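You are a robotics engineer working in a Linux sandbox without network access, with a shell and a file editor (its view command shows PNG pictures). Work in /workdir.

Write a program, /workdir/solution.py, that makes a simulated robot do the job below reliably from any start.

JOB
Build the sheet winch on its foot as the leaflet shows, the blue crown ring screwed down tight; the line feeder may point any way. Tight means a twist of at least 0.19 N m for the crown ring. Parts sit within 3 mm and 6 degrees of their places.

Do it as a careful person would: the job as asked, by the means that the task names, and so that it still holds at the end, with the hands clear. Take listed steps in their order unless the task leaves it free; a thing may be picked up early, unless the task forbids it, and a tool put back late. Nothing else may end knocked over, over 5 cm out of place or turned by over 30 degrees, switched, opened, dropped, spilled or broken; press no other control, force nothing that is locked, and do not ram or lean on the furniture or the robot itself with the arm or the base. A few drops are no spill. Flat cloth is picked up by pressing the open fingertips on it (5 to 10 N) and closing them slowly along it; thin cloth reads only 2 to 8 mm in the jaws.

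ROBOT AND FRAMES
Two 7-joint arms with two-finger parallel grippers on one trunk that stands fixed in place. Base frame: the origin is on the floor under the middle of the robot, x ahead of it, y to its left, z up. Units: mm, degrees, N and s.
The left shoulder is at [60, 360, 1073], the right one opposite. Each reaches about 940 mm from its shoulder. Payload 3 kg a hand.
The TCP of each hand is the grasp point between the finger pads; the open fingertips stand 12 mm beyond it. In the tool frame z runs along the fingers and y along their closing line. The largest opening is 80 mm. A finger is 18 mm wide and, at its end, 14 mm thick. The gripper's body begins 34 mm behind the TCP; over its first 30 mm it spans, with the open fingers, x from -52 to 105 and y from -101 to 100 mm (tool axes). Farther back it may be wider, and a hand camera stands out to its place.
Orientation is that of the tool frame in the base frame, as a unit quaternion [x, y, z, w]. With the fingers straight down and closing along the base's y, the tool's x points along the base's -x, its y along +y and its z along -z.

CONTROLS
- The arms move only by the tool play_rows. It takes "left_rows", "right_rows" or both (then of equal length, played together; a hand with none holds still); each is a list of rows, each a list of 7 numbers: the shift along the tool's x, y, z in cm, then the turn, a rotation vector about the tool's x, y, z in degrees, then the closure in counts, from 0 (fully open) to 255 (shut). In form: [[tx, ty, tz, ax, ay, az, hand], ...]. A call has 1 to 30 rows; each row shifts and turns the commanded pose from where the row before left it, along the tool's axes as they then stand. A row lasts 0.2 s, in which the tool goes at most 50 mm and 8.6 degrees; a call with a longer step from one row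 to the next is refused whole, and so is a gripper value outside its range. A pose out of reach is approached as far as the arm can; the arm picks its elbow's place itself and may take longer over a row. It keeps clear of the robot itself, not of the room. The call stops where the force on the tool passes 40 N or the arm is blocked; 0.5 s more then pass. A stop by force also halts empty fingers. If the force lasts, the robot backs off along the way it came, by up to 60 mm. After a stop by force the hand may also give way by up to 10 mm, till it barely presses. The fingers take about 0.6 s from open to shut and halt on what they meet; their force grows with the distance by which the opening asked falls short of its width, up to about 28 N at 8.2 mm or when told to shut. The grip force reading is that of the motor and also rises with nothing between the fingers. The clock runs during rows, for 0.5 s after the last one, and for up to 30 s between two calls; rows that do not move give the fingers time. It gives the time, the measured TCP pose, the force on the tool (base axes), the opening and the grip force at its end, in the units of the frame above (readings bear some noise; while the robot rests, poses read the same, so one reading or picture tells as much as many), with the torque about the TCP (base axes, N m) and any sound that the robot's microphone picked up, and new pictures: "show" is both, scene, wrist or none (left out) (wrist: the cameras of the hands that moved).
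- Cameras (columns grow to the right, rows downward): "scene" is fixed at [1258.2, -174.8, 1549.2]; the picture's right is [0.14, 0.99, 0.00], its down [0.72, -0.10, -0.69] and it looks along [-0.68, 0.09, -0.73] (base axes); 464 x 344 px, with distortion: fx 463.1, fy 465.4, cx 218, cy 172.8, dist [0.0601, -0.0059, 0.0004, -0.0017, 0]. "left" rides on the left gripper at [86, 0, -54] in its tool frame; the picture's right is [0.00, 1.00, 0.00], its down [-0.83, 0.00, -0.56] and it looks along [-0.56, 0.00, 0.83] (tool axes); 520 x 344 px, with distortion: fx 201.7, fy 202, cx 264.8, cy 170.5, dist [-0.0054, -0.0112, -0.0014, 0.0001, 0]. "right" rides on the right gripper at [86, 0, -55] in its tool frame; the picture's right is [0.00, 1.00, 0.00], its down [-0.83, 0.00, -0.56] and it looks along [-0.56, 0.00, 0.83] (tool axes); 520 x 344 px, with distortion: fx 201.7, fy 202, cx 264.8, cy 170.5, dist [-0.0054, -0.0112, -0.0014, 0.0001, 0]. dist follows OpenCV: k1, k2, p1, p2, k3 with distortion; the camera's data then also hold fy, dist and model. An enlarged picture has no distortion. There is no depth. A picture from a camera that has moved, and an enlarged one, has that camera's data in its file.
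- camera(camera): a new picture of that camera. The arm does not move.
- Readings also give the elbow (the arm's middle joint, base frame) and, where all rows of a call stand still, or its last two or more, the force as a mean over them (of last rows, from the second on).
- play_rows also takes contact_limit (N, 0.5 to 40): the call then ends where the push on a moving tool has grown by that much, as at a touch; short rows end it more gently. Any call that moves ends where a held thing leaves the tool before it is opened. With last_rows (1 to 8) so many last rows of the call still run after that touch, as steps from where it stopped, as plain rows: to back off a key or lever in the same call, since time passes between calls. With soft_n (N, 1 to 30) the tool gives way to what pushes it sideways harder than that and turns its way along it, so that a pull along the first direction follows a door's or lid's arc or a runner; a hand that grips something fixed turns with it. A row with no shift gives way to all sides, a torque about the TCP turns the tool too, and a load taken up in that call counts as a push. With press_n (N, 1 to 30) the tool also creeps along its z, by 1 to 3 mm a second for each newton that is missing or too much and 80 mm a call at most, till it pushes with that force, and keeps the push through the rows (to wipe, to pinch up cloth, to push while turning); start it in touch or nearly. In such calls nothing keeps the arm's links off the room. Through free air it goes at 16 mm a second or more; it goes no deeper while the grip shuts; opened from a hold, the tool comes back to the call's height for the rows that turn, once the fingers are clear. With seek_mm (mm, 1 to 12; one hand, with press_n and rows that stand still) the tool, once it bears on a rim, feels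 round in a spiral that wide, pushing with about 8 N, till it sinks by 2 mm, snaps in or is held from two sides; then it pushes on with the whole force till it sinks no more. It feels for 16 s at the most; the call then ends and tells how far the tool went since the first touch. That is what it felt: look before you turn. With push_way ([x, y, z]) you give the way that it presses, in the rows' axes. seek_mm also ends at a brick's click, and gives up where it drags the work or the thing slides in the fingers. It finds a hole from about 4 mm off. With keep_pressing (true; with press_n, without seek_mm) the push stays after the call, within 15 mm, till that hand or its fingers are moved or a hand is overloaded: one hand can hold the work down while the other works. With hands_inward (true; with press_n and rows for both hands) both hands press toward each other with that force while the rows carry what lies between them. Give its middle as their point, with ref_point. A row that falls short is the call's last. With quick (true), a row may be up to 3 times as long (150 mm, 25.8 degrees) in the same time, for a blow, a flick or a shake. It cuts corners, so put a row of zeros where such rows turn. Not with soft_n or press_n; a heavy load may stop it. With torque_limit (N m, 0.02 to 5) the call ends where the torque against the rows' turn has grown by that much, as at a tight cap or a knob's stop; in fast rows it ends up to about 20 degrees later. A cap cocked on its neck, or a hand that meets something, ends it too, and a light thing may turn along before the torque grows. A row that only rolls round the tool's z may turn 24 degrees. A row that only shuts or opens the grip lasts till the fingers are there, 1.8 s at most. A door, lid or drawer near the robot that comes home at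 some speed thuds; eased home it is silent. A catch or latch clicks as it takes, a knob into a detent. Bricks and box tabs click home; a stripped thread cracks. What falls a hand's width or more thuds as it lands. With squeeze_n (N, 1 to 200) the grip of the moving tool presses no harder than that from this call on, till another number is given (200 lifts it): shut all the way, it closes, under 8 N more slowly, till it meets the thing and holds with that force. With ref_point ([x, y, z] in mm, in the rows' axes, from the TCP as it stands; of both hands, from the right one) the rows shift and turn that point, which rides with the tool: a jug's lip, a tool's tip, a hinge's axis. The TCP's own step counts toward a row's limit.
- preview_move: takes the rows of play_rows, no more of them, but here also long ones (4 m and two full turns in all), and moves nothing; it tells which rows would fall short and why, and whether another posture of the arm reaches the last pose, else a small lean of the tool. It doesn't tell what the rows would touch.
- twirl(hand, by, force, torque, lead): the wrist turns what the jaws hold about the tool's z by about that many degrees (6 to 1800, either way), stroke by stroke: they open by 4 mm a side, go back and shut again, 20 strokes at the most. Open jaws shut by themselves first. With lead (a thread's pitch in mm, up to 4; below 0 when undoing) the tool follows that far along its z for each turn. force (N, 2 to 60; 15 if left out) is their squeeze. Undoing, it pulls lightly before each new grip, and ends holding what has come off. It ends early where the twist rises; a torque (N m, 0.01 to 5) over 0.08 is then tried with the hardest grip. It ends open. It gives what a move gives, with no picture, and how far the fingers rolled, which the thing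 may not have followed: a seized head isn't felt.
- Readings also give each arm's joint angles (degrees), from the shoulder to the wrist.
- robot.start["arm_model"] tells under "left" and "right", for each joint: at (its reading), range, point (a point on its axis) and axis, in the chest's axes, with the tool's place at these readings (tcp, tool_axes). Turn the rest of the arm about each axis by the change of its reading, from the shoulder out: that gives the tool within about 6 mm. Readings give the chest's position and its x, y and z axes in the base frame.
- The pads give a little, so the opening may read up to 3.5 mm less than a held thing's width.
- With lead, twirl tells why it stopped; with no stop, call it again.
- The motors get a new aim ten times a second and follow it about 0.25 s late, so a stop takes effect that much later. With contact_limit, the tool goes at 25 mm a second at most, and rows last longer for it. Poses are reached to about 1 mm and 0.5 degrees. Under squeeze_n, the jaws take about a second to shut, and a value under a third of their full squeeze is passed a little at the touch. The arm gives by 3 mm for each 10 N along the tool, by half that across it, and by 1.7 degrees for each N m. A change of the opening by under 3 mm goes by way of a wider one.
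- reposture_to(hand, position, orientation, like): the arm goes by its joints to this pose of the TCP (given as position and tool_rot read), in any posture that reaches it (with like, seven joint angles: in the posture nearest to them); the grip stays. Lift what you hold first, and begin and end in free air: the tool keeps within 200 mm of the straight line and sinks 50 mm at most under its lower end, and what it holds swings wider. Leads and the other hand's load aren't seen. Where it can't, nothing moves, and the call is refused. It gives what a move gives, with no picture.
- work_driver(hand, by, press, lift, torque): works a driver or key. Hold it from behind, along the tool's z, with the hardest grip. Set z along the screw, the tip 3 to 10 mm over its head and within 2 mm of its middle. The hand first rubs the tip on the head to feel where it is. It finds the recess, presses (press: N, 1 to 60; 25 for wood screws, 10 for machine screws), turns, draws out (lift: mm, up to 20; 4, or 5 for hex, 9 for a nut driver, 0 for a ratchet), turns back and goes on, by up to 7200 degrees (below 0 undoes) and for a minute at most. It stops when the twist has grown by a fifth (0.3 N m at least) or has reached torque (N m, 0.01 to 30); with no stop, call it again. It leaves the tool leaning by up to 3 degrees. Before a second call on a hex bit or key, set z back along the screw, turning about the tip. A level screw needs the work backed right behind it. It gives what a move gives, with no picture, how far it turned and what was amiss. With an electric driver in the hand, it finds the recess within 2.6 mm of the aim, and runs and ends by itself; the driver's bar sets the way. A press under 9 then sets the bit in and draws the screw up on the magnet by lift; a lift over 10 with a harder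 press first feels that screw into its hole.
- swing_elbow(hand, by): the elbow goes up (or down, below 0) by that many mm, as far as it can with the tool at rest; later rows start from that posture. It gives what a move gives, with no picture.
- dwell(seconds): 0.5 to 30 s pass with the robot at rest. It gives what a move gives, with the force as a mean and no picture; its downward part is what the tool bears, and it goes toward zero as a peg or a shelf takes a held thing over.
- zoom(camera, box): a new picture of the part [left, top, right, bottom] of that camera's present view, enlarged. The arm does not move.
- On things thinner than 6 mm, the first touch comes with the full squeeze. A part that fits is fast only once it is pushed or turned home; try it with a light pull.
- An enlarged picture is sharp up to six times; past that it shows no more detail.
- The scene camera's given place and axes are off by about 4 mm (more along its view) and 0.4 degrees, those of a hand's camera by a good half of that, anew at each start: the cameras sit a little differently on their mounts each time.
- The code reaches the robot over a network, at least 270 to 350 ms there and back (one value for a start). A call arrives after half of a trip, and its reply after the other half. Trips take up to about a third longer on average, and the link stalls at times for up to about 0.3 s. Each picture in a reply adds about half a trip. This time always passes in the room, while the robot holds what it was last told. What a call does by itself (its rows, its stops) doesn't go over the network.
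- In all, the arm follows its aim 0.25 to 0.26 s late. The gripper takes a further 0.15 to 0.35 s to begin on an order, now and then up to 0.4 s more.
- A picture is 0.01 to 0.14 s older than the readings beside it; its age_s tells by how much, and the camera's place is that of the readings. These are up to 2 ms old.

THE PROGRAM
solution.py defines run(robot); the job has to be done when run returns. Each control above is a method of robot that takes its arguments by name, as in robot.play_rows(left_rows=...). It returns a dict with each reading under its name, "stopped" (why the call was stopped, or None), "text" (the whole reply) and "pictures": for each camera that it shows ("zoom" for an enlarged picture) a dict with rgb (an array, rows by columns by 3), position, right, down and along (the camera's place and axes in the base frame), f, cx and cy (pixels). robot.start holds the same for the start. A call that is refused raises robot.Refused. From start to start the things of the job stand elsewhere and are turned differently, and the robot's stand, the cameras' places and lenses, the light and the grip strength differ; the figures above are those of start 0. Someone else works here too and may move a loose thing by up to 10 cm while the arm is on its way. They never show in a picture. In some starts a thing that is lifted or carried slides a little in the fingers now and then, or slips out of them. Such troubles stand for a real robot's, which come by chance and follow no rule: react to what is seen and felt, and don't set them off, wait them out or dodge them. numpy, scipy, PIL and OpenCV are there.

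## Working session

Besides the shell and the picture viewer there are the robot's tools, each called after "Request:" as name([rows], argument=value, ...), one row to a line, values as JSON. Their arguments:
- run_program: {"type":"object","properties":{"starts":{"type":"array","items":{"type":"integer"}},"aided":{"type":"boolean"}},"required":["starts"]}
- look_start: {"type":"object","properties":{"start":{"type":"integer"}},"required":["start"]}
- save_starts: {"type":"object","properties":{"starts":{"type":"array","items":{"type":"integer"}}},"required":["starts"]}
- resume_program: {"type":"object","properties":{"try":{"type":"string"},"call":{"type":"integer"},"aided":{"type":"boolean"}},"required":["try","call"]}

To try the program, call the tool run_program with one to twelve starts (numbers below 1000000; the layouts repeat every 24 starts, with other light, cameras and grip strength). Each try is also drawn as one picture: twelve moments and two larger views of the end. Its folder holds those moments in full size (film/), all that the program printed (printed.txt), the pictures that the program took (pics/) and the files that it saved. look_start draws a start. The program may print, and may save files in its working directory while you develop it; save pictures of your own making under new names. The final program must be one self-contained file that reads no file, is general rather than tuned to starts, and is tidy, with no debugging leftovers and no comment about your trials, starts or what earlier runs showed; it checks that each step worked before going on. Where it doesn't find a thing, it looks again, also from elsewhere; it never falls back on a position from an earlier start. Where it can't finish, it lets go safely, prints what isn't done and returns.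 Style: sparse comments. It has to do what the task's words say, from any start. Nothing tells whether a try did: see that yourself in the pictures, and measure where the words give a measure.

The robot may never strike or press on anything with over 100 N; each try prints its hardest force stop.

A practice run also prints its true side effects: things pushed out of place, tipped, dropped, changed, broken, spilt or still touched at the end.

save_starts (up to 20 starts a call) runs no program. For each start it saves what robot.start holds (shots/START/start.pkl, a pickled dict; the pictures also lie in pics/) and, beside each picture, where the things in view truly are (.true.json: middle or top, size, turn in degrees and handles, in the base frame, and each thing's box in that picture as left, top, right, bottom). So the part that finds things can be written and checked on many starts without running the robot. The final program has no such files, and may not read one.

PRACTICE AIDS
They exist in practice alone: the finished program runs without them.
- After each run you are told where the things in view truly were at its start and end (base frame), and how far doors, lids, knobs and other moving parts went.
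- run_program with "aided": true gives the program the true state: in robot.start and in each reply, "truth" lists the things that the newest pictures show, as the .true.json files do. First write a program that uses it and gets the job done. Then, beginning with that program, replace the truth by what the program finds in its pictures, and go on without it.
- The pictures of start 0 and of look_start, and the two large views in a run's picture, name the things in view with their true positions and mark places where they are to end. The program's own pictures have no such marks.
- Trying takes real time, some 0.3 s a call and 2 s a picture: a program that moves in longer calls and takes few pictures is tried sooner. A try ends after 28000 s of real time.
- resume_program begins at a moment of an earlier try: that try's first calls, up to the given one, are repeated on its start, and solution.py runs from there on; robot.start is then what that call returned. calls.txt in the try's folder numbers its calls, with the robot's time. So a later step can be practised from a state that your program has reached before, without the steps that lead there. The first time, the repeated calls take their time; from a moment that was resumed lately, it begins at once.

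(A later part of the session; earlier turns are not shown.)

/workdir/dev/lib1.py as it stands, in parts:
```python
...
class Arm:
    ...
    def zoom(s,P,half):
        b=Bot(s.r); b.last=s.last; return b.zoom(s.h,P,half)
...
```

View /workdir/tmp/m.png

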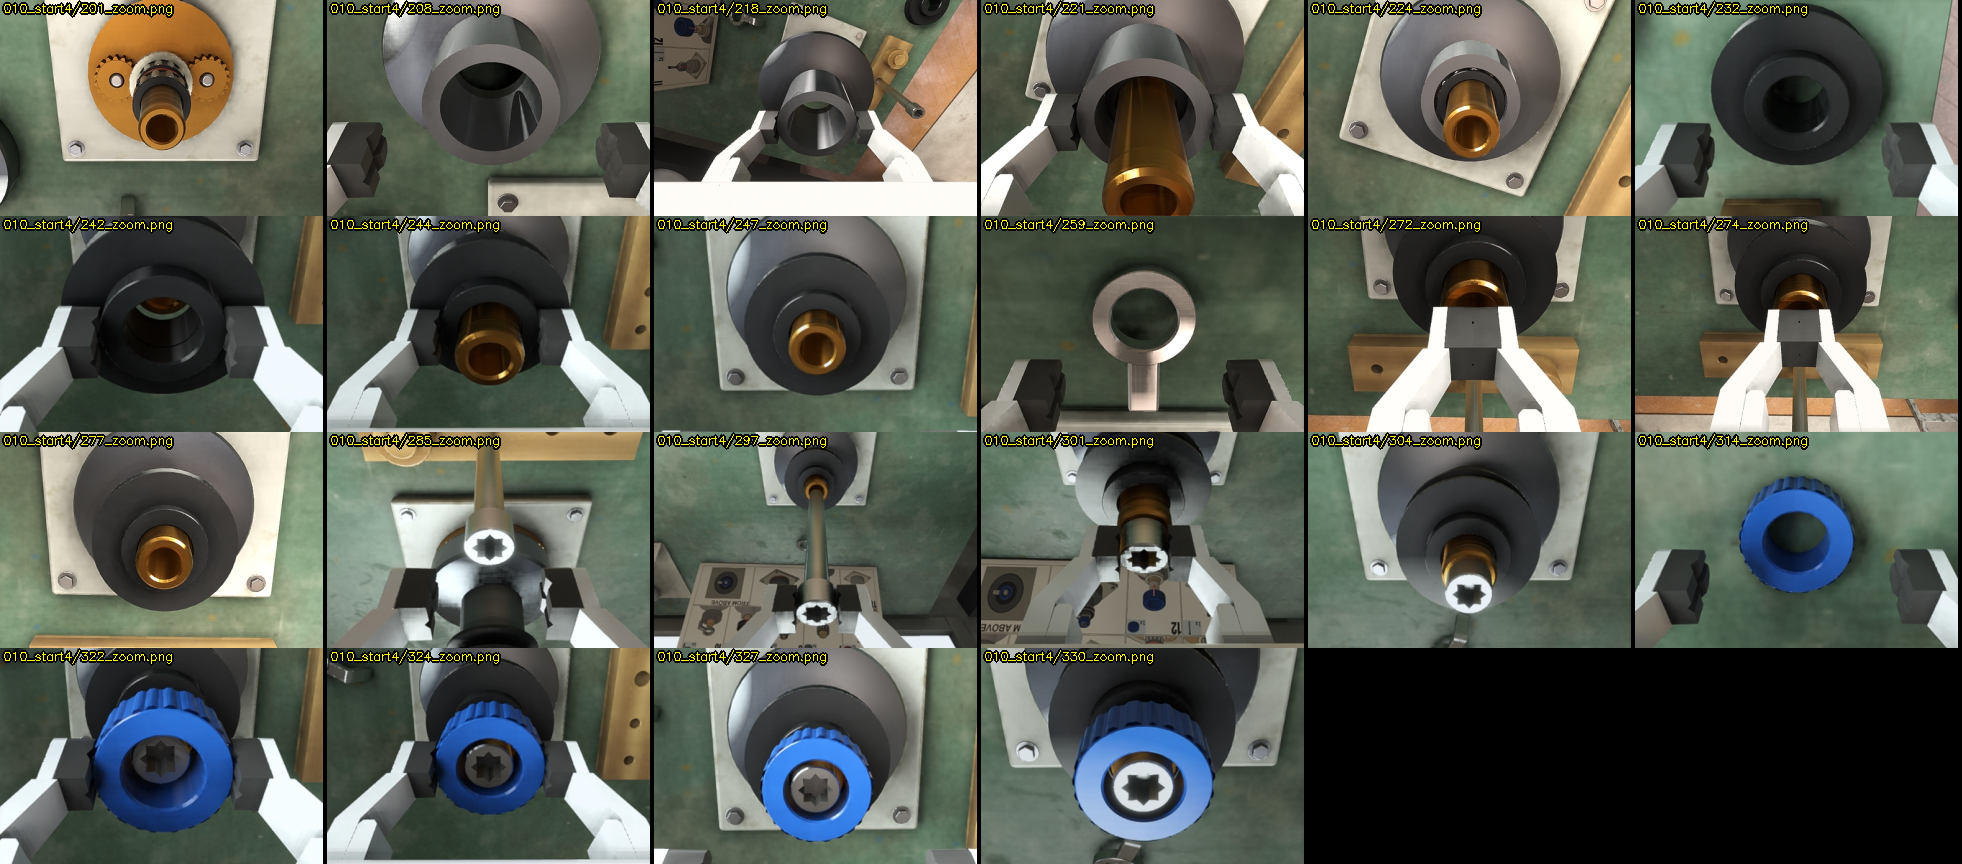

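```bash
cd /workdir
cat > dev/p1_base.py <<'EOF'
"""Builds the sheet winch on its foot, in the leaflet's order, and screws the crown ring tight."""
from dataclasses import dataclass, field

import cv2
import numpy as np
from scipy.ndimage import gaussian_filter1d
from scipy.spatial.transform import Rotation

DOWN = np.diag([-1.0, 1.0, -1.0])
UP = np.array([0.0, 0.0, 1.0])


class Trouble(Exception):
    """A step did not work."""


# ---------------------------------------------------------------- frames

def frame(position=(0, 0, 0), axes=np.eye(3)):
    position, axes = np.asarray(position, float), np.asarray(axes, float)
    out = np.zeros(np.broadcast_shapes(position.shape[:-1], axes.shape[:-2]) + (4, 4))
    out[..., :3, :3], out[..., :3, 3], out[..., 3, 3] = axes, position, 1
    return out


def spin(vector):
    """Rotation matrices of rotation vectors in degrees."""
    vector = np.asarray(vector, float)
    return Rotation.from_rotvec(vector.reshape(-1, 3), degrees=True).as_matrix().reshape(vector.shape + (3,))


def turn(axis, degrees):
    return frame(axes=spin(np.multiply.outer(degrees, np.eye(3)["xyz".index(axis)])))


def rotation_vector(axes):
    return Rotation.from_matrix(axes).as_rotvec(degrees=True)


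def inverse(pose):
    return np.linalg.inv(pose)


def apply(pose, points):
    return points @ np.swapaxes(pose[..., :3, :3], -1, -2) + pose[..., None, :3, 3]


def shifted(pose, by):
    return frame(by) @ pose


def norm(vectors):
    return np.linalg.norm(vectors, axis=-1)


def unit(vectors):
    return vectors / np.maximum(norm(vectors), 1e-9)[..., None]


def grid(*axes):
    return np.stack(np.meshgrid(*axes, indexing="ij"), -1).reshape(-1, len(axes)).astype(float)


def tool_pose(position, angles):
    """Angles: yaw about the vertical, lean of the closing line, tilt about it (camera side up)."""
    angles = np.asarray(angles, float)
    axes = Rotation.from_euler("ZXY", angles.reshape(-1, 3) * [-1, 1, 1], degrees=True).as_matrix()
    return frame(position, DOWN @ axes.reshape(angles.shape + (3,)))


def slant(pose):
    """Angle of a frame's z axis from the vertical."""
    return np.degrees(np.arccos(np.clip(pose[..., 2, 2], -1, 1)))
EOF
cat > dev/p4_arm.py <<'EOF'


# ---------------------------------------------------------------- arms

class Arm:
    """One arm: its kinematics, its readings and the pose that it was last told."""

    def __init__(self, robot, side):
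        self.robot, self.side = robot, side
        self.sign = 1 if side == "right" else -1
        start = robot.start
        model = start["arm_model"][side]
        chest = frame(start["chest position"], np.transpose(start["chest axes"]))
        self.zero = np.array(model["at"])
        self.limits = np.array(model["range"]).T
        self.pivots = apply(chest, np.array(model["point"]))
        self.axes = np.array(model["axis"]) @ chest[:3, :3].T
        self.zero_tool = chest @ frame(model["tcp"], np.transpose(model["tool_axes"]))
        self.shoulder = self.pivots[0]
        self.closure = 0
        self.mount_error = np.eye(4)
        self.read(start)
        self.aim = self.pose

    def read(self, reply):
        side = self.side
        self.reply = reply
        self.pose = frame(reply[side + "_position"], Rotation.from_quat(reply[side + "_tool_rot"]).as_matrix())
        self.force = np.array(reply.get(side + "_mean force", reply[side + "_wrist_force"]))
        self.opening = reply[side + "_opening"]
        self.joints = np.array(reply[side + "_joint angles"])
        return reply

    def angles(self, poses):
        """Yaw, lean and tilt, with the yaw wound into the wrist's range."""
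        angles = Rotation.from_matrix(DOWN @ poses[..., :3, :3]).as_euler("ZXY", degrees=True) * [-1, 1, 1]
        low = 70 * self.sign - 180
        angles[..., 0] = (angles[..., 0] - low) % 360 + low
        return angles

    def forward(self, joints):
        pose = np.tile(np.eye(4), (len(joints), 1, 1))
        pivots, axes = [], []
        for i, (pivot, axis) in enumerate(zip(self.pivots, self.axes)):
            pivots.append(pose[:, :3, :3] @ pivot + pose[:, :3, 3])
            axes.append(pose[:, :3, :3] @ axis)
            rotation = spin(np.outer(joints[:, i] - self.zero[i], axis))
            pose = pose @ frame(pivot - rotation @ pivot, rotation)
        return pose @ self.zero_tool, np.stack(pivots, 1), np.stack(axes, 1)

    def solve(self, poses):
        """Elbow-up joint angles, the joints' places, and the degrees left to the nearest limit."""
        way = poses[:, :3, 3] - self.shoulder
        bearing = self.sign * np.degrees(np.arctan2(way[:, 1], way[:, 0]))
        joints = np.tile([0.0, 20, 0, 100, 0, 60, 0], (len(poses), 1))
        joints[:, 0] = 0.6 * bearing
        joints[:, 2] = 0.4 * bearing
        joints[:, 6] = bearing - self.sign * self.angles(poses)[:, 0]
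        for _ in range(14):
            at, pivots, axes = self.forward(joints)
            error = np.c_[(poses[:, :3, 3] - at[:, :3, 3]) / 300,
                          np.radians(rotation_vector(poses[:, :3, :3] @ at[:, :3, :3].transpose(0, 2, 1)))]
            rates = np.concatenate([np.cross(axes, at[:, None, :3, 3] - pivots) / 300, axes], 2)
            square = rates.transpose(0, 2, 1) @ rates + 0.002 * np.eye(6)
            step = np.degrees(rates @ np.linalg.solve(square, error[..., None]))[..., 0]
            joints = np.clip(joints + step / np.maximum(1, np.abs(step).max(1, keepdims=True) / 25), *self.limits)
        room = np.minimum(joints - self.limits[0], self.limits[1] - joints)
        room[:, 3] = np.minimum(joints[:, 3] - 30, room[:, 3])
        return joints, pivots, np.where(norm(error) < 0.01, room.min(1), -90)

    def play(self, poses, **options):
        """Runs the tool through these poses. Returns why it stopped, or None."""
        for first in range(0, len(poses), 30):
            rows = []
            for pose in poses[first:first + 30]:
                step = inverse(self.aim) @ pose
                rows.append([*(step[:3, 3] / 10).tolist(), *rotation_vector(step[:3, :3]).tolist(), self.closure])
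                self.aim = pose
            reply = self.read(self.robot.play_rows(**{self.side + "_rows": rows}, **options))
            if reply["stopped"] or "press_n" in options or "soft_n" in options:
                self.aim = self.pose
            if reply["stopped"]:
                return reply["stopped"]
        return None

    def spaced(self, corners, step, ease=True):
        """Rows' poses along these corners, at most `step` mm apart."""
        corners = np.array(corners)
        values = np.c_[corners[:, :3, 3], self.angles(corners)]
        legs = np.diff(values, axis=0)
        ends = np.r_[0, np.cumsum(np.maximum(norm(legs[:, :3]) / step, np.abs(legs[:, 3:]).sum(1) / 8) + 1e-6)]
        count = int(np.ceil(ends[-1])) + (2 if ease and ends[-1] > 1 else 0)
        weights = np.minimum(1, np.minimum(np.arange(count) + 1, count - np.arange(count)) / (3 if ease else 1))
        places = np.cumsum(weights) / weights.sum() * ends[-1]
        values = np.stack([np.interp(places, ends, column) for column in values.T], 1)
        return tool_pose(values[:, :3], values[:, 3:])

    def move(self, pose, step=40, **options):
        return self.play(self.spaced([self.aim, pose], step, ease=step > 10), **options)

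    def set_opening(self, width):
        self.closure = int(np.clip(round(255 * (1 - width / 80)), 0, 255))

    def fingers(self, width, **options):
        self.set_opening(width)
        return self.play([self.aim] * 2, **options)
EOF
cat > dev/collect.py <<'EOF'
import pickle,time,os
SEEN=set()
def cam_pose(C,yaw,tilt):
    T=tool_pose([0,0,0],[yaw,0,tilt]); return shifted(T,np.array(C)-T[:3,:3]@[86,0,-55])
AL=np.array([-0.5626,0,0.8268])
def proj(pic,P):
    P=np.atleast_2d(P)-pic['position']; z=P@pic['along']
    return np.c_[pic['cx']+pic['f']*(P@pic['right'])/z,pic['cy']+pic['f']*(P@pic['down'])/z]
def run(robot):
    arms={s:Arm(robot,s) for s in('right','left')}
    log={'start':robot.start,'survey':[],'calib':[],'feeder':[],'fingers':[],'part':[],'ik':[]}
    t0=time.time()
    def go(a,T):
        s=a.move(T)
        q,_,room=a.solve(T[None])
        print(a.side,np.round(T[:3,3]),np.round(a.angles(T)),'err',np.round(a.pose[:3,3]-T[:3,3],1),s or '','real',np.round(a.joints),'ik',np.round(q[0]),np.round(room))
    def shot(a,key,box):
        r=robot.zoom(camera=a.side,box=[int(round(v)) for v in box]); log[key].append(dict(side=a.side,pose=a.pose,opening=a.opening,pic=r['pictures']['zoom'],box=box)); return r
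    def around(a,key,P,half):
        c=robot.start['pictures'][a.side]
        v=apply(inverse(a.pose),np.array([P]))[0]-[86,0,-55]; z=v@AL
        u=c['cx']+c['f']*v[1]/z; w=c['cy']+c['f']*(v@[-.8268,0,-.5626])/z; r=max(c['f']*half/z,28.7)
        return shot(a,key,[max(0,u-r*1.51),max(0,w-r),min(520,u+r*1.51),min(344,w+r)])
    park={s:tool_pose([330,-a.sign*400,1200],[0,0,0]) for s,a in arms.items()}
    go(arms['left'],park['left'])
    truth=robot.start['truth']; foot=None
    for s,a in arms.items():
        for x,yaw in ((430,0),(770,180*a.sign)):
            go(a,cam_pose([x,-140*a.sign,1160],yaw,25))
            for u in(65,255):
                for v in(0,118): r=shot(a,'survey',[u,v,u+200,v+132])
        truth=r['truth']
        if foot is None:
            G=grid(np.arange(300,950,4),np.arange(-350,350,4),[747]); sc=np.zeros(len(G)); n=np.zeros(len(G))
            for e in log['survey']:
                uv=np.round(proj(e['pic'],G)).astype(int); im=e['pic']['rgb'].astype(float)
                ok=(uv[:,0]>=0)&(uv[:,0]<im.shape[1])&(uv[:,1]>=0)&(uv[:,1]<im.shape[0])
                c=im[uv[ok,1],uv[ok,0]]; sc[ok]+=(c[:,0]>1.15*c[:,1])&(c[:,2]<.6*c[:,1])&(c[:,1]>.4*c[:,0]); n[ok]+=1
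            m=(sc/np.maximum(n,1)).reshape(len(np.arange(300,950,4)),-1).astype(np.float32)
            k=np.hypot(*np.mgrid[-20:21,-20:21])*4; k=((k<60)*1.-((k>64)&(k<80))).astype(np.float32)
            foot=G[cv2.filter2D(m,-1,k).argmax()]; print('foot',foot); log['foot']=foot
        def view(P,dist,yaw,tilts,off=0):
            for tilt in tilts:
                T=tool_pose([0,0,0],[yaw,0,tilt]); C=np.array(P)-dist*(T[:3,:3]@unit(AL+[0,off,0]))
                T=cam_pose(C,yaw,tilt)
                if T[2,3]<1025: T=shifted(T,[0,0,1025-T[2,3]])
                if a.solve(T[None])[2][0]>8: go(a,T); return True
        for yaw,tilts,off in ((180,(35,30),0),(130,(15,25),.3),(70,(10,0,-10),-.3),(0,(-5,-15),0)):
            if view(foot+[0,0,50],340,yaw*a.sign,tilts,off*a.sign): around(a,'calib',foot+[0,0,45],105)
        shot(a,'fingers',[150,200,380,344])
        f=[t for t in truth if t['name']=='line feeder'][0]
        if (f['centre'][1]<foot[1])==(s=='right'):
            for yaw,tilts in ((0,(0,-10)),(90,(10,0,-10)),(180,(15,25,35,45))):
                if view(f['centre'],360,yaw*a.sign,tilts): around(a,'feeder',f['centre'],55)
        go(a,park[s])
    log['truth']=truth
    log['start']={k:v for k,v in robot.start.items()}
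    print('real time',time.time()-t0)
    pickle.dump(log,open('log.pkl','wb'))
EOF
cat dev/p1_base.py dev/p4_arm.py dev/collect.py > solution.py
```

```text
(no output)
```

Request:
run_program(starts=[5,9], aided=true)

```text
start 5: the program ran to its end; ended at 75 s after 43 calls; force stops 0; side effects: none; picture: runs/011_start5/film.png
truly, at the start (base frame, mm): gear pin middle [554.0, 244.0, 738.0], turned 143.0 degrees; winch gear middle [852.0, 222.0, 732.0], turned 97.0 degrees; roller cage middle [747.0, 208.0, 736.0], turned 126.0 degrees; gear pin middle [792.0, 139.0, 738.0], turned 135.0 degrees; winch gear middle [560.0, 164.0, 732.0], turned -118.0 degrees; roller cage middle [604.0, 290.0, 736.0], turned 12.0 degrees; thrust ring middle [662.0, 148.0, 729.0], turned -102.0 degrees; bearing spacer middle [856.0, 300.0, 730.0], turned -155.0 degrees; winch drum middle [822.0, -187.0, 765.0], turned -113.0 degrees; tailing jaw middle [668.0, -206.0, 739.0], turned -86.0 degrees; line feeder middle [620.0, -8.0, 740.0], turned 104.0 degrees; drive shaft middle [572.0, -67.0, 799.0], turned -92.0 degrees; crown ring middle [530.0, -249.0, 734.0], turned -81.0 degrees; winch parts block middle [573.0, -57.0, 748.0], turned -92.0 degrees; pump housing middle [702.0, -385.0, 753.0], turned -90.0 degrees; housing nut middle [590.0, -490.0, 739.0], turned -90.0 degrees
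truly, at the end (base frame, mm): gear pin middle [554.0, 244.0, 738.0], turned 143.0 degrees; winch gear middle [852.0, 222.0, 732.0], turned 97.0 degrees; roller cage middle [747.0, 208.0, 736.0], turned 126.0 degrees; gear pin middle [792.0, 139.0, 738.0], turned 135.0 degrees; winch gear middle [560.0, 164.0, 732.0], turned -118.0 degrees; roller cage middle [604.0, 290.0, 736.0], turned 12.0 degrees; thrust ring middle [662.0, 148.0, 729.0], turned -102.0 degrees; bearing spacer middle [856.0, 300.0, 730.0], turned -155.0 degrees; winch drum middle [822.0, -187.0, 765.0], turned -113.0 degrees; tailing jaw middle [668.0, -206.0, 739.0], turned -86.0 degrees; line feeder middle [620.0, -8.0, 740.0], turned 104.0 degrees; drive shaft middle [572.0, -67.0, 799.0], turned -92.0 degrees; crown ring middle [530.0, -249.0, 734.0], turned -81.0 degrees
left [ 330.  400. 1200.] [0. 0. 0.] err [0.6 0.  0.4]  real [  2. -53.  -7. 143.  -5.  89.  -2.] ik [ -5. -53.  -2. 143.  -2.  89.  -6.] [31.]
right [ 485. -140. 1074.] [ 0.  0. 25.] err [ 0.9  0.3 -0. ]  real [ 16.   2.   7. 113.   9.  88.  21.] ik [ 10.   2.  13. 113.   9.  88.  21.] [61.]
right [ 715. -140. 1074.] [180.   0.  25.] err [-0.3  1.2 -0.3]  real [   2.   15.   19.  107.  -22.   37. -146.] ik [  16.   14.    4.  107.  -15.   36. -150.] [59.]
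foot [752. -14. 747.]
right [ 709.  -14. 1043.] [180.   0.  35.] err [ 0.1  0.5 -0.6]  real [  17.   23.   14.  101.  -44.   32. -119.] ik [  30.   23.   -1.  102.  -35.   29. -124.] [62.]
right [ 640.  -36. 1025.] [70.  0. 10.] err [-0.7  1.4  0. ]  real [ 25.  28.   7.  85. -10.  75. -34.] ik [ 23.  28.  10.  85. -11.  75. -34.] [55.]
right [ 627.  -14. 1025.] [ 0.  0. -5.] err [-0.5 -0.2 -0.2]  real [32. 20. -0. 99. -3. 56. 34.] ik [22. 21. 11. 99. -8. 57. 36.] [69.]
right [ 330. -400. 1200.] [0. 0. 0.] err [-1.6 -0.2 -1.2]  real [ 17. -56. -16. 143. -13.  91.   8.] ik [ -5. -53.  -2. 143.  -2.  89.  -6.] [31.]
left [ 485.  140. 1074.] [ 0.  0. 25.] err [-0.3  0.3 -0.6]  real [ 12.   2.  11. 113.   9.  88.  21.] ik [ 10.   2.  13. 113.   9.  88.  21.] [61.]
left [ 715.  140. 1074.] [-180.    0.   25.] err [-1.3  1.1  0.5]  real [  -2.   15.   23.  107.  -24.   37. -144.] ik [  16.   14.    4.  107.  -16.   36. -150.] [59.]
left [ 709.  -14. 1043.] [-180.    0.   35.] err [-1.2 -0.1  0.8]  real [  16.   26.   18.   97.  -46.   35. -116.] ik [  32.   25.   -1.   98.  -35.   31. -122.] [64.]
left [ 640.    8. 1025.] [-70.   0.  10.] err [-0.5  0.6 -0.8]  real [ 25.  31.  10.  81. -12.  77. -32.] ik [ 25.  31.  11.  80. -12.  78. -32.] [50.]
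left [ 627.  -14. 1025.] [ 0.  0. -5.] err [-0.  -0.2 -1.5]  real [32. 23.  2. 95. -5. 58. 37.] ik [24. 23. 12. 95. -9. 58. 39.] [65.]
left [ 503.   -8. 1025.] [0. 0. 0.] err [-2.4 -0.2 -0.6]  real [ 34.   7.   6. 117.  -1.  56.  41.] ik [ 24.   8.  16. 116.  -3.  56.  41.] [58.]
left [ 620.   65. 1025.] [-90.   0.  10.] err [ 0.4 -0.1  0.7]  real [ 23.  20.   9.  98. -12.  68. -54.] ik [ 22.  20.   9.  98. -13.  68. -54.] [68.]
left [ 670.   -8. 1025.] [-180.    0.   15.] err [-0.9  0.8  0. ]  real [  16.   26.   19.   95.  -21.   50. -135.] ik [  25.   25.    9.   95.  -16.   49. -138.] [65.]
left [ 330.  400. 1200.] [0. 0. 0.] err [-0.8  0.5  0.8]  real [-12. -53.   2. 143.   2.  89. -11.] ik [ -5. -53.  -2. 143.  -2.  89.  -6.] [31.]
real time 88.33202648162842

start 9: the program ran to its end; ended at 82 s after 47 calls; force stops 0; side effects: none; picture: runs/011_start9/film.png
truly, at the start (base frame, mm): gear pin middle [380.0, -33.0, 738.0], turned 159.0 degrees; winch gear middle [448.0, -60.0, 732.0], turned -8.0 degrees; roller cage middle [332.0, 206.0, 736.0], turned 117.0 degrees; gear pin middle [574.0, -54.0, 738.0], turned -62.0 degrees; winch gear middle [616.0, 198.0, 732.0], turned -38.0 degrees; roller cage middle [432.0, -147.0, 736.0], turned -113.0 degrees; thrust ring middle [495.0, 203.0, 729.0], turned 12.0 degrees; bearing spacer middle [487.0, 38.0, 730.0], turned 118.0 degrees; winch drum middle [811.0, 150.0, 765.0], turned -170.0 degrees; tailing jaw middle [860.0, -123.0, 739.0], turned -4.0 degrees; line feeder middle [687.0, -50.0, 747.0], turned -13.0 degrees; drive shaft middle [620.0, -110.0, 799.0], turned 0.0 degrees; crown ring middle [765.0, -165.0, 734.0], turned 78.0 degrees; leaflet middle [550.0, 367.0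, 858.0], turned -5.0 degrees; winch parts block middle [610.0, -110.0, 748.0], turned 0.0 degrees
truly, at the end (base frame, mm): gear pin middle [380.0, -33.0, 738.0], turned 159.0 degrees; winch gear middle [448.0, -60.0, 732.0], turned -8.0 degrees; roller cage middle [332.0, 206.0, 736.0], turned 117.0 degrees; gear pin middle [574.0, -54.0, 738.0], turned -62.0 degrees; winch gear middle [616.0, 198.0, 732.0], turned -38.0 degrees; roller cage middle [432.0, -147.0, 736.0], turned -113.0 degrees; thrust ring middle [495.0, 203.0, 729.0], turned 12.0 degrees; bearing spacer middle [487.0, 38.0, 730.0], turned 118.0 degrees; winch drum middle [811.0, 150.0, 765.0], turned -170.0 degrees; tailing jaw middle [860.0, -123.0, 739.0], turned -4.0 degrees; line feeder middle [687.0, -50.0, 747.0], turned -13.0 degrees; drive shaft middle [620.0, -110.0, 799.0], turned 0.0 degrees; crown ring middle [765.0, -165.0, 734.0], turned 78.0 degrees
   0.  25.] err [ 0.1 -0.4  1.6]  real [  -3.   16.   24.  106.  -24.   38. -145.] ik [  16.   14.    4.  107.  -15.   36. -150.] [59.]
foot [612.  46. 747.]
right [ 569.   46. 1043.] [180.   0.  35.] err [1.2 0.1 0.4]  real [  17.   12.   25.  117.  -51.   36. -102.] ik [  35.   10.    6.  118.  -46.   33. -104.] [56.]
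right [ 712.   79. 1029.] [130.   0.  15.] err [0.4 0.4 0.4]  real [ 30.  56.  20.  42. -31.  86. -86.] ik [ 34.  54.   8.  44. -22.  83. -88.] [14.]
right [ 500.   24. 1025.] [70.  0. 10.] err [-0.3  0.5  0. ]  real [ 23.  14.  21. 106. -10.  70. -22.] ik [ 29.  14.  15. 106.  -9.  70. -23.] [68.]
right [ 487.   46. 1025.] [ 0.  0. -5.] err [-0.4  0.1  0.8]  real [ 28.   8.  16. 116.  -7.  52.  49.] ik [ 28.   8.  17. 116.  -7.  52.  49.] [58.]
right [ 570.  -50. 1025.] [0. 0. 0.] err [ 0.1  0.8 -1.2]  real [ 20.  11.  12. 111.  -3.  58.  33.] ik [ 20.  11.  12. 111.  -3.  58.  33.] [63.]
right [ 687. -123. 1025.] [90.  0. 10.] err [ 0.2 -0.3  0.8]  real [ 10.  27.  16.  88. -17.  71. -59.] ik [ 18.  26.   6.  88. -13.  70. -62.] [58.]
right [ 737.  -50. 1025.] [180.   0.  15.] err [-0.6  0.3 -0.3]  real [   3.   34.   29.   86.  -29.   54. -139.] ik [  20.   30.    7.   86.  -13.   50. -147.] [56.]
right [ 330. -400. 1200.] [0. 0. 0.] err [-1.1  0.6  0.5]  real [-25. -54.  10. 143.   8.  90. -19.] ik [ -5. -53.  -2. 143.  -2.  89.  -6.] [31.]
left [ 485.  140. 1074.] [ 0.  0. 25.] err [-0.8  0.5 -0.2]  real [ 13.   2.  10. 114.   9.  88.  21.] ik [ 10.   2.  13. 113.   9.  88.  21.] [61.]
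left [ 715.  140. 1074.] [-180.    0.   25.] err [-0.1  0.3  0.4]  real [  -1.   16.   22.  106.  -23.   38. -145.] ik [  16.   14.    4.  107.  -15.   36. -150.] [59.]
left [ 569.   46. 1043.] [-180.    0.   35.] err [-1.  -0.7 -0.4]  real [   9.    1.   23.  130.  -48.   25. -108.] ik [  25.    1.    8.  130.  -46.   25. -109.] [44.]
left [ 712.   13. 1029.] [-130.    0.   15.] err [ 0.4  0.7 -0.8]  real [ 17.  38.  20.  73. -29.  71. -87.] ik [ 26.  36.   7.  74. -21.  70. -91.] [44.]
left [ 500.   68. 1025.] [-70.   0.  10.] err [-1.4 -1.1  0.8]  real [ 16.   4.  20. 119.  -8.  66. -30.] ik [ 23.   4.  13. 119.  -7.  65. -31.] [55.]
left [ 487.   46. 1025.] [ 0.  0. -5.] err [-0.1 -0.2 -0.9]  real [ 17.  -2.  20. 129.  -3.  49.  39.] ik [ 22.  -2.  15. 129.  -3.  49.  39.] [45.]
left [ 330.  400. 1200.] [0. 0. 0.] err [-1.2 -0.1 -0.7]  real [  6. -54.  -9. 144.  -7.  90.   1.] ik [ -5. -53.  -2. 143.  -2.  89.  -6.] [31.]
real time 94.26963210105896
```

```bash
cd /workdir; ls runs runs/*_start5; cat runs/*_start5/printed.txt | cut -c1-220
```

```text
runs:
002_start1
003_start4
004_start4
005_start4
006_start4
007_start4
008_start4
009_start4
010_start4
011_start5
011_start9

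runs/011_start5:
calls.txt
film
film.png
log.pkl
pics
printed.txt
solution.py
left [ 330.  400. 1200.] [0. 0. 0.] err [0.6 0.  0.4]  real [  2. -53.  -7. 143.  -5.  89.  -2.] ik [ -5. -53.  -2. 143.  -2.  89.  -6.] [31.]
right [ 485. -140. 1074.] [ 0.  0. 25.] err [ 0.9  0.3 -0. ]  real [ 16.   2.   7. 113.   9.  88.  21.] ik [ 10.   2.  13. 113.   9.  88.  21.] [61.]
right [ 715. -140. 1074.] [180.   0.  25.] err [-0.3  1.2 -0.3]  real [   2.   15.   19.  107.  -22.   37. -146.] ik [  16.   14.    4.  107.  -15.   36. -150.] [59.]
foot [752. -14. 747.]
right [ 709.  -14. 1043.] [180.   0.  35.] err [ 0.1  0.5 -0.6]  real [  17.   23.   14.  101.  -44.   32. -119.] ik [  30.   23.   -1.  102.  -35.   29. -124.] [62.]
right [ 640.  -36. 1025.] [70.  0. 10.] err [-0.7  1.4  0. ]  real [ 25.  28.   7.  85. -10.  75. -34.] ik [ 23.  28.  10.  85. -11.  75. -34.] [55.]
right [ 627.  -14. 1025.] [ 0.  0. -5.] err [-0.5 -0.2 -0.2]  real [32. 20. -0. 99. -3. 56. 34.] ik [22. 21. 11. 99. -8. 57. 36.] [69.]
right [ 330. -400. 1200.] [0. 0. 0.] err [-1.6 -0.2 -1.2]  real [ 17. -56. -16. 143. -13.  91.   8.] ik [ -5. -53.  -2. 143.  -2.  89.  -6.] [31.]
left [ 485.  140. 1074.] [ 0.  0. 25.] err [-0.3  0.3 -0.6]  real [ 12.   2.  11. 113.   9.  88.  21.] ik [ 10.   2.  13. 113.   9.  88.  21.] [61.]
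left [ 715.  140. 1074.] [-180.    0.   25.] err [-1.3  1.1  0.5]  real [  -2.   15.   23.  107.  -24.   37. -144.] ik [  16.   14.    4.  107.  -16.   36. -150.] [59.]
left [ 709.  -14. 1043.] [-180.    0.   35.] err [-1.2 -0.1  0.8]  real [  16.   26.   18.   97.  -46.   35. -116.] ik [  32.   25.   -1.   98.  -35.   31. -122.] [64.]
left [ 640.    8. 1025.] [-70.   0.  10.] err [-0.5  0.6 -0.8]  real [ 25.  31.  10.  81. -12.  77. -32.] ik [ 25.  31.  11.  80. -12.  78. -32.] [50.]
left [ 627.  -14. 1025.] [ 0.  0. -5.] err [-0.  -0.2 -1.5]  real [32. 23.  2. 95. -5. 58. 37.] ik [24. 23. 12. 95. -9. 58. 39.] [65.]
left [ 503.   -8. 1025.] [0. 0. 0.] err [-2.4 -0.2 -0.6]  real [ 34.   7.   6. 117.  -1.  56.  41.] ik [ 24.   8.  16. 116.  -3.  56.  41.] [58.]
left [ 620.   65. 1025.] [-90.   0.  10.] err [ 0.4 -0.1  0.7]  real [ 23.  20.   9.  98. -12.  68. -54.] ik [ 22.  20.   9.  98. -13.  68. -54.] [68.]
left [ 670.   -8. 1025.] [-180.    0.   15.] err [-0.9  0.8  0. ]  real [  16.   26.   19.   95.  -21.   50. -135.] ik [  25.   25.    9.   95.  -16.   49. -138.] [65.]
left [ 330.  400. 1200.] [0. 0. 0.] err [-0.8  0.5  0.8]  real [-12. -53.   2. 143.   2.  89. -11.] ik [ -5. -53.  -2. 143.  -2.  89.  -6.] [31.]
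real time 88.33202648162842
```

```bash
cd /workdir; sed -i "/print(a.side,np.round/d; s/print('foot',foot); //; s/    print('real time',time.time()-t0)//" dev/collect.py; cat dev/p1_base.py dev/p4_arm.py dev/collect.py > solution.py
```

```text
(no output)
```

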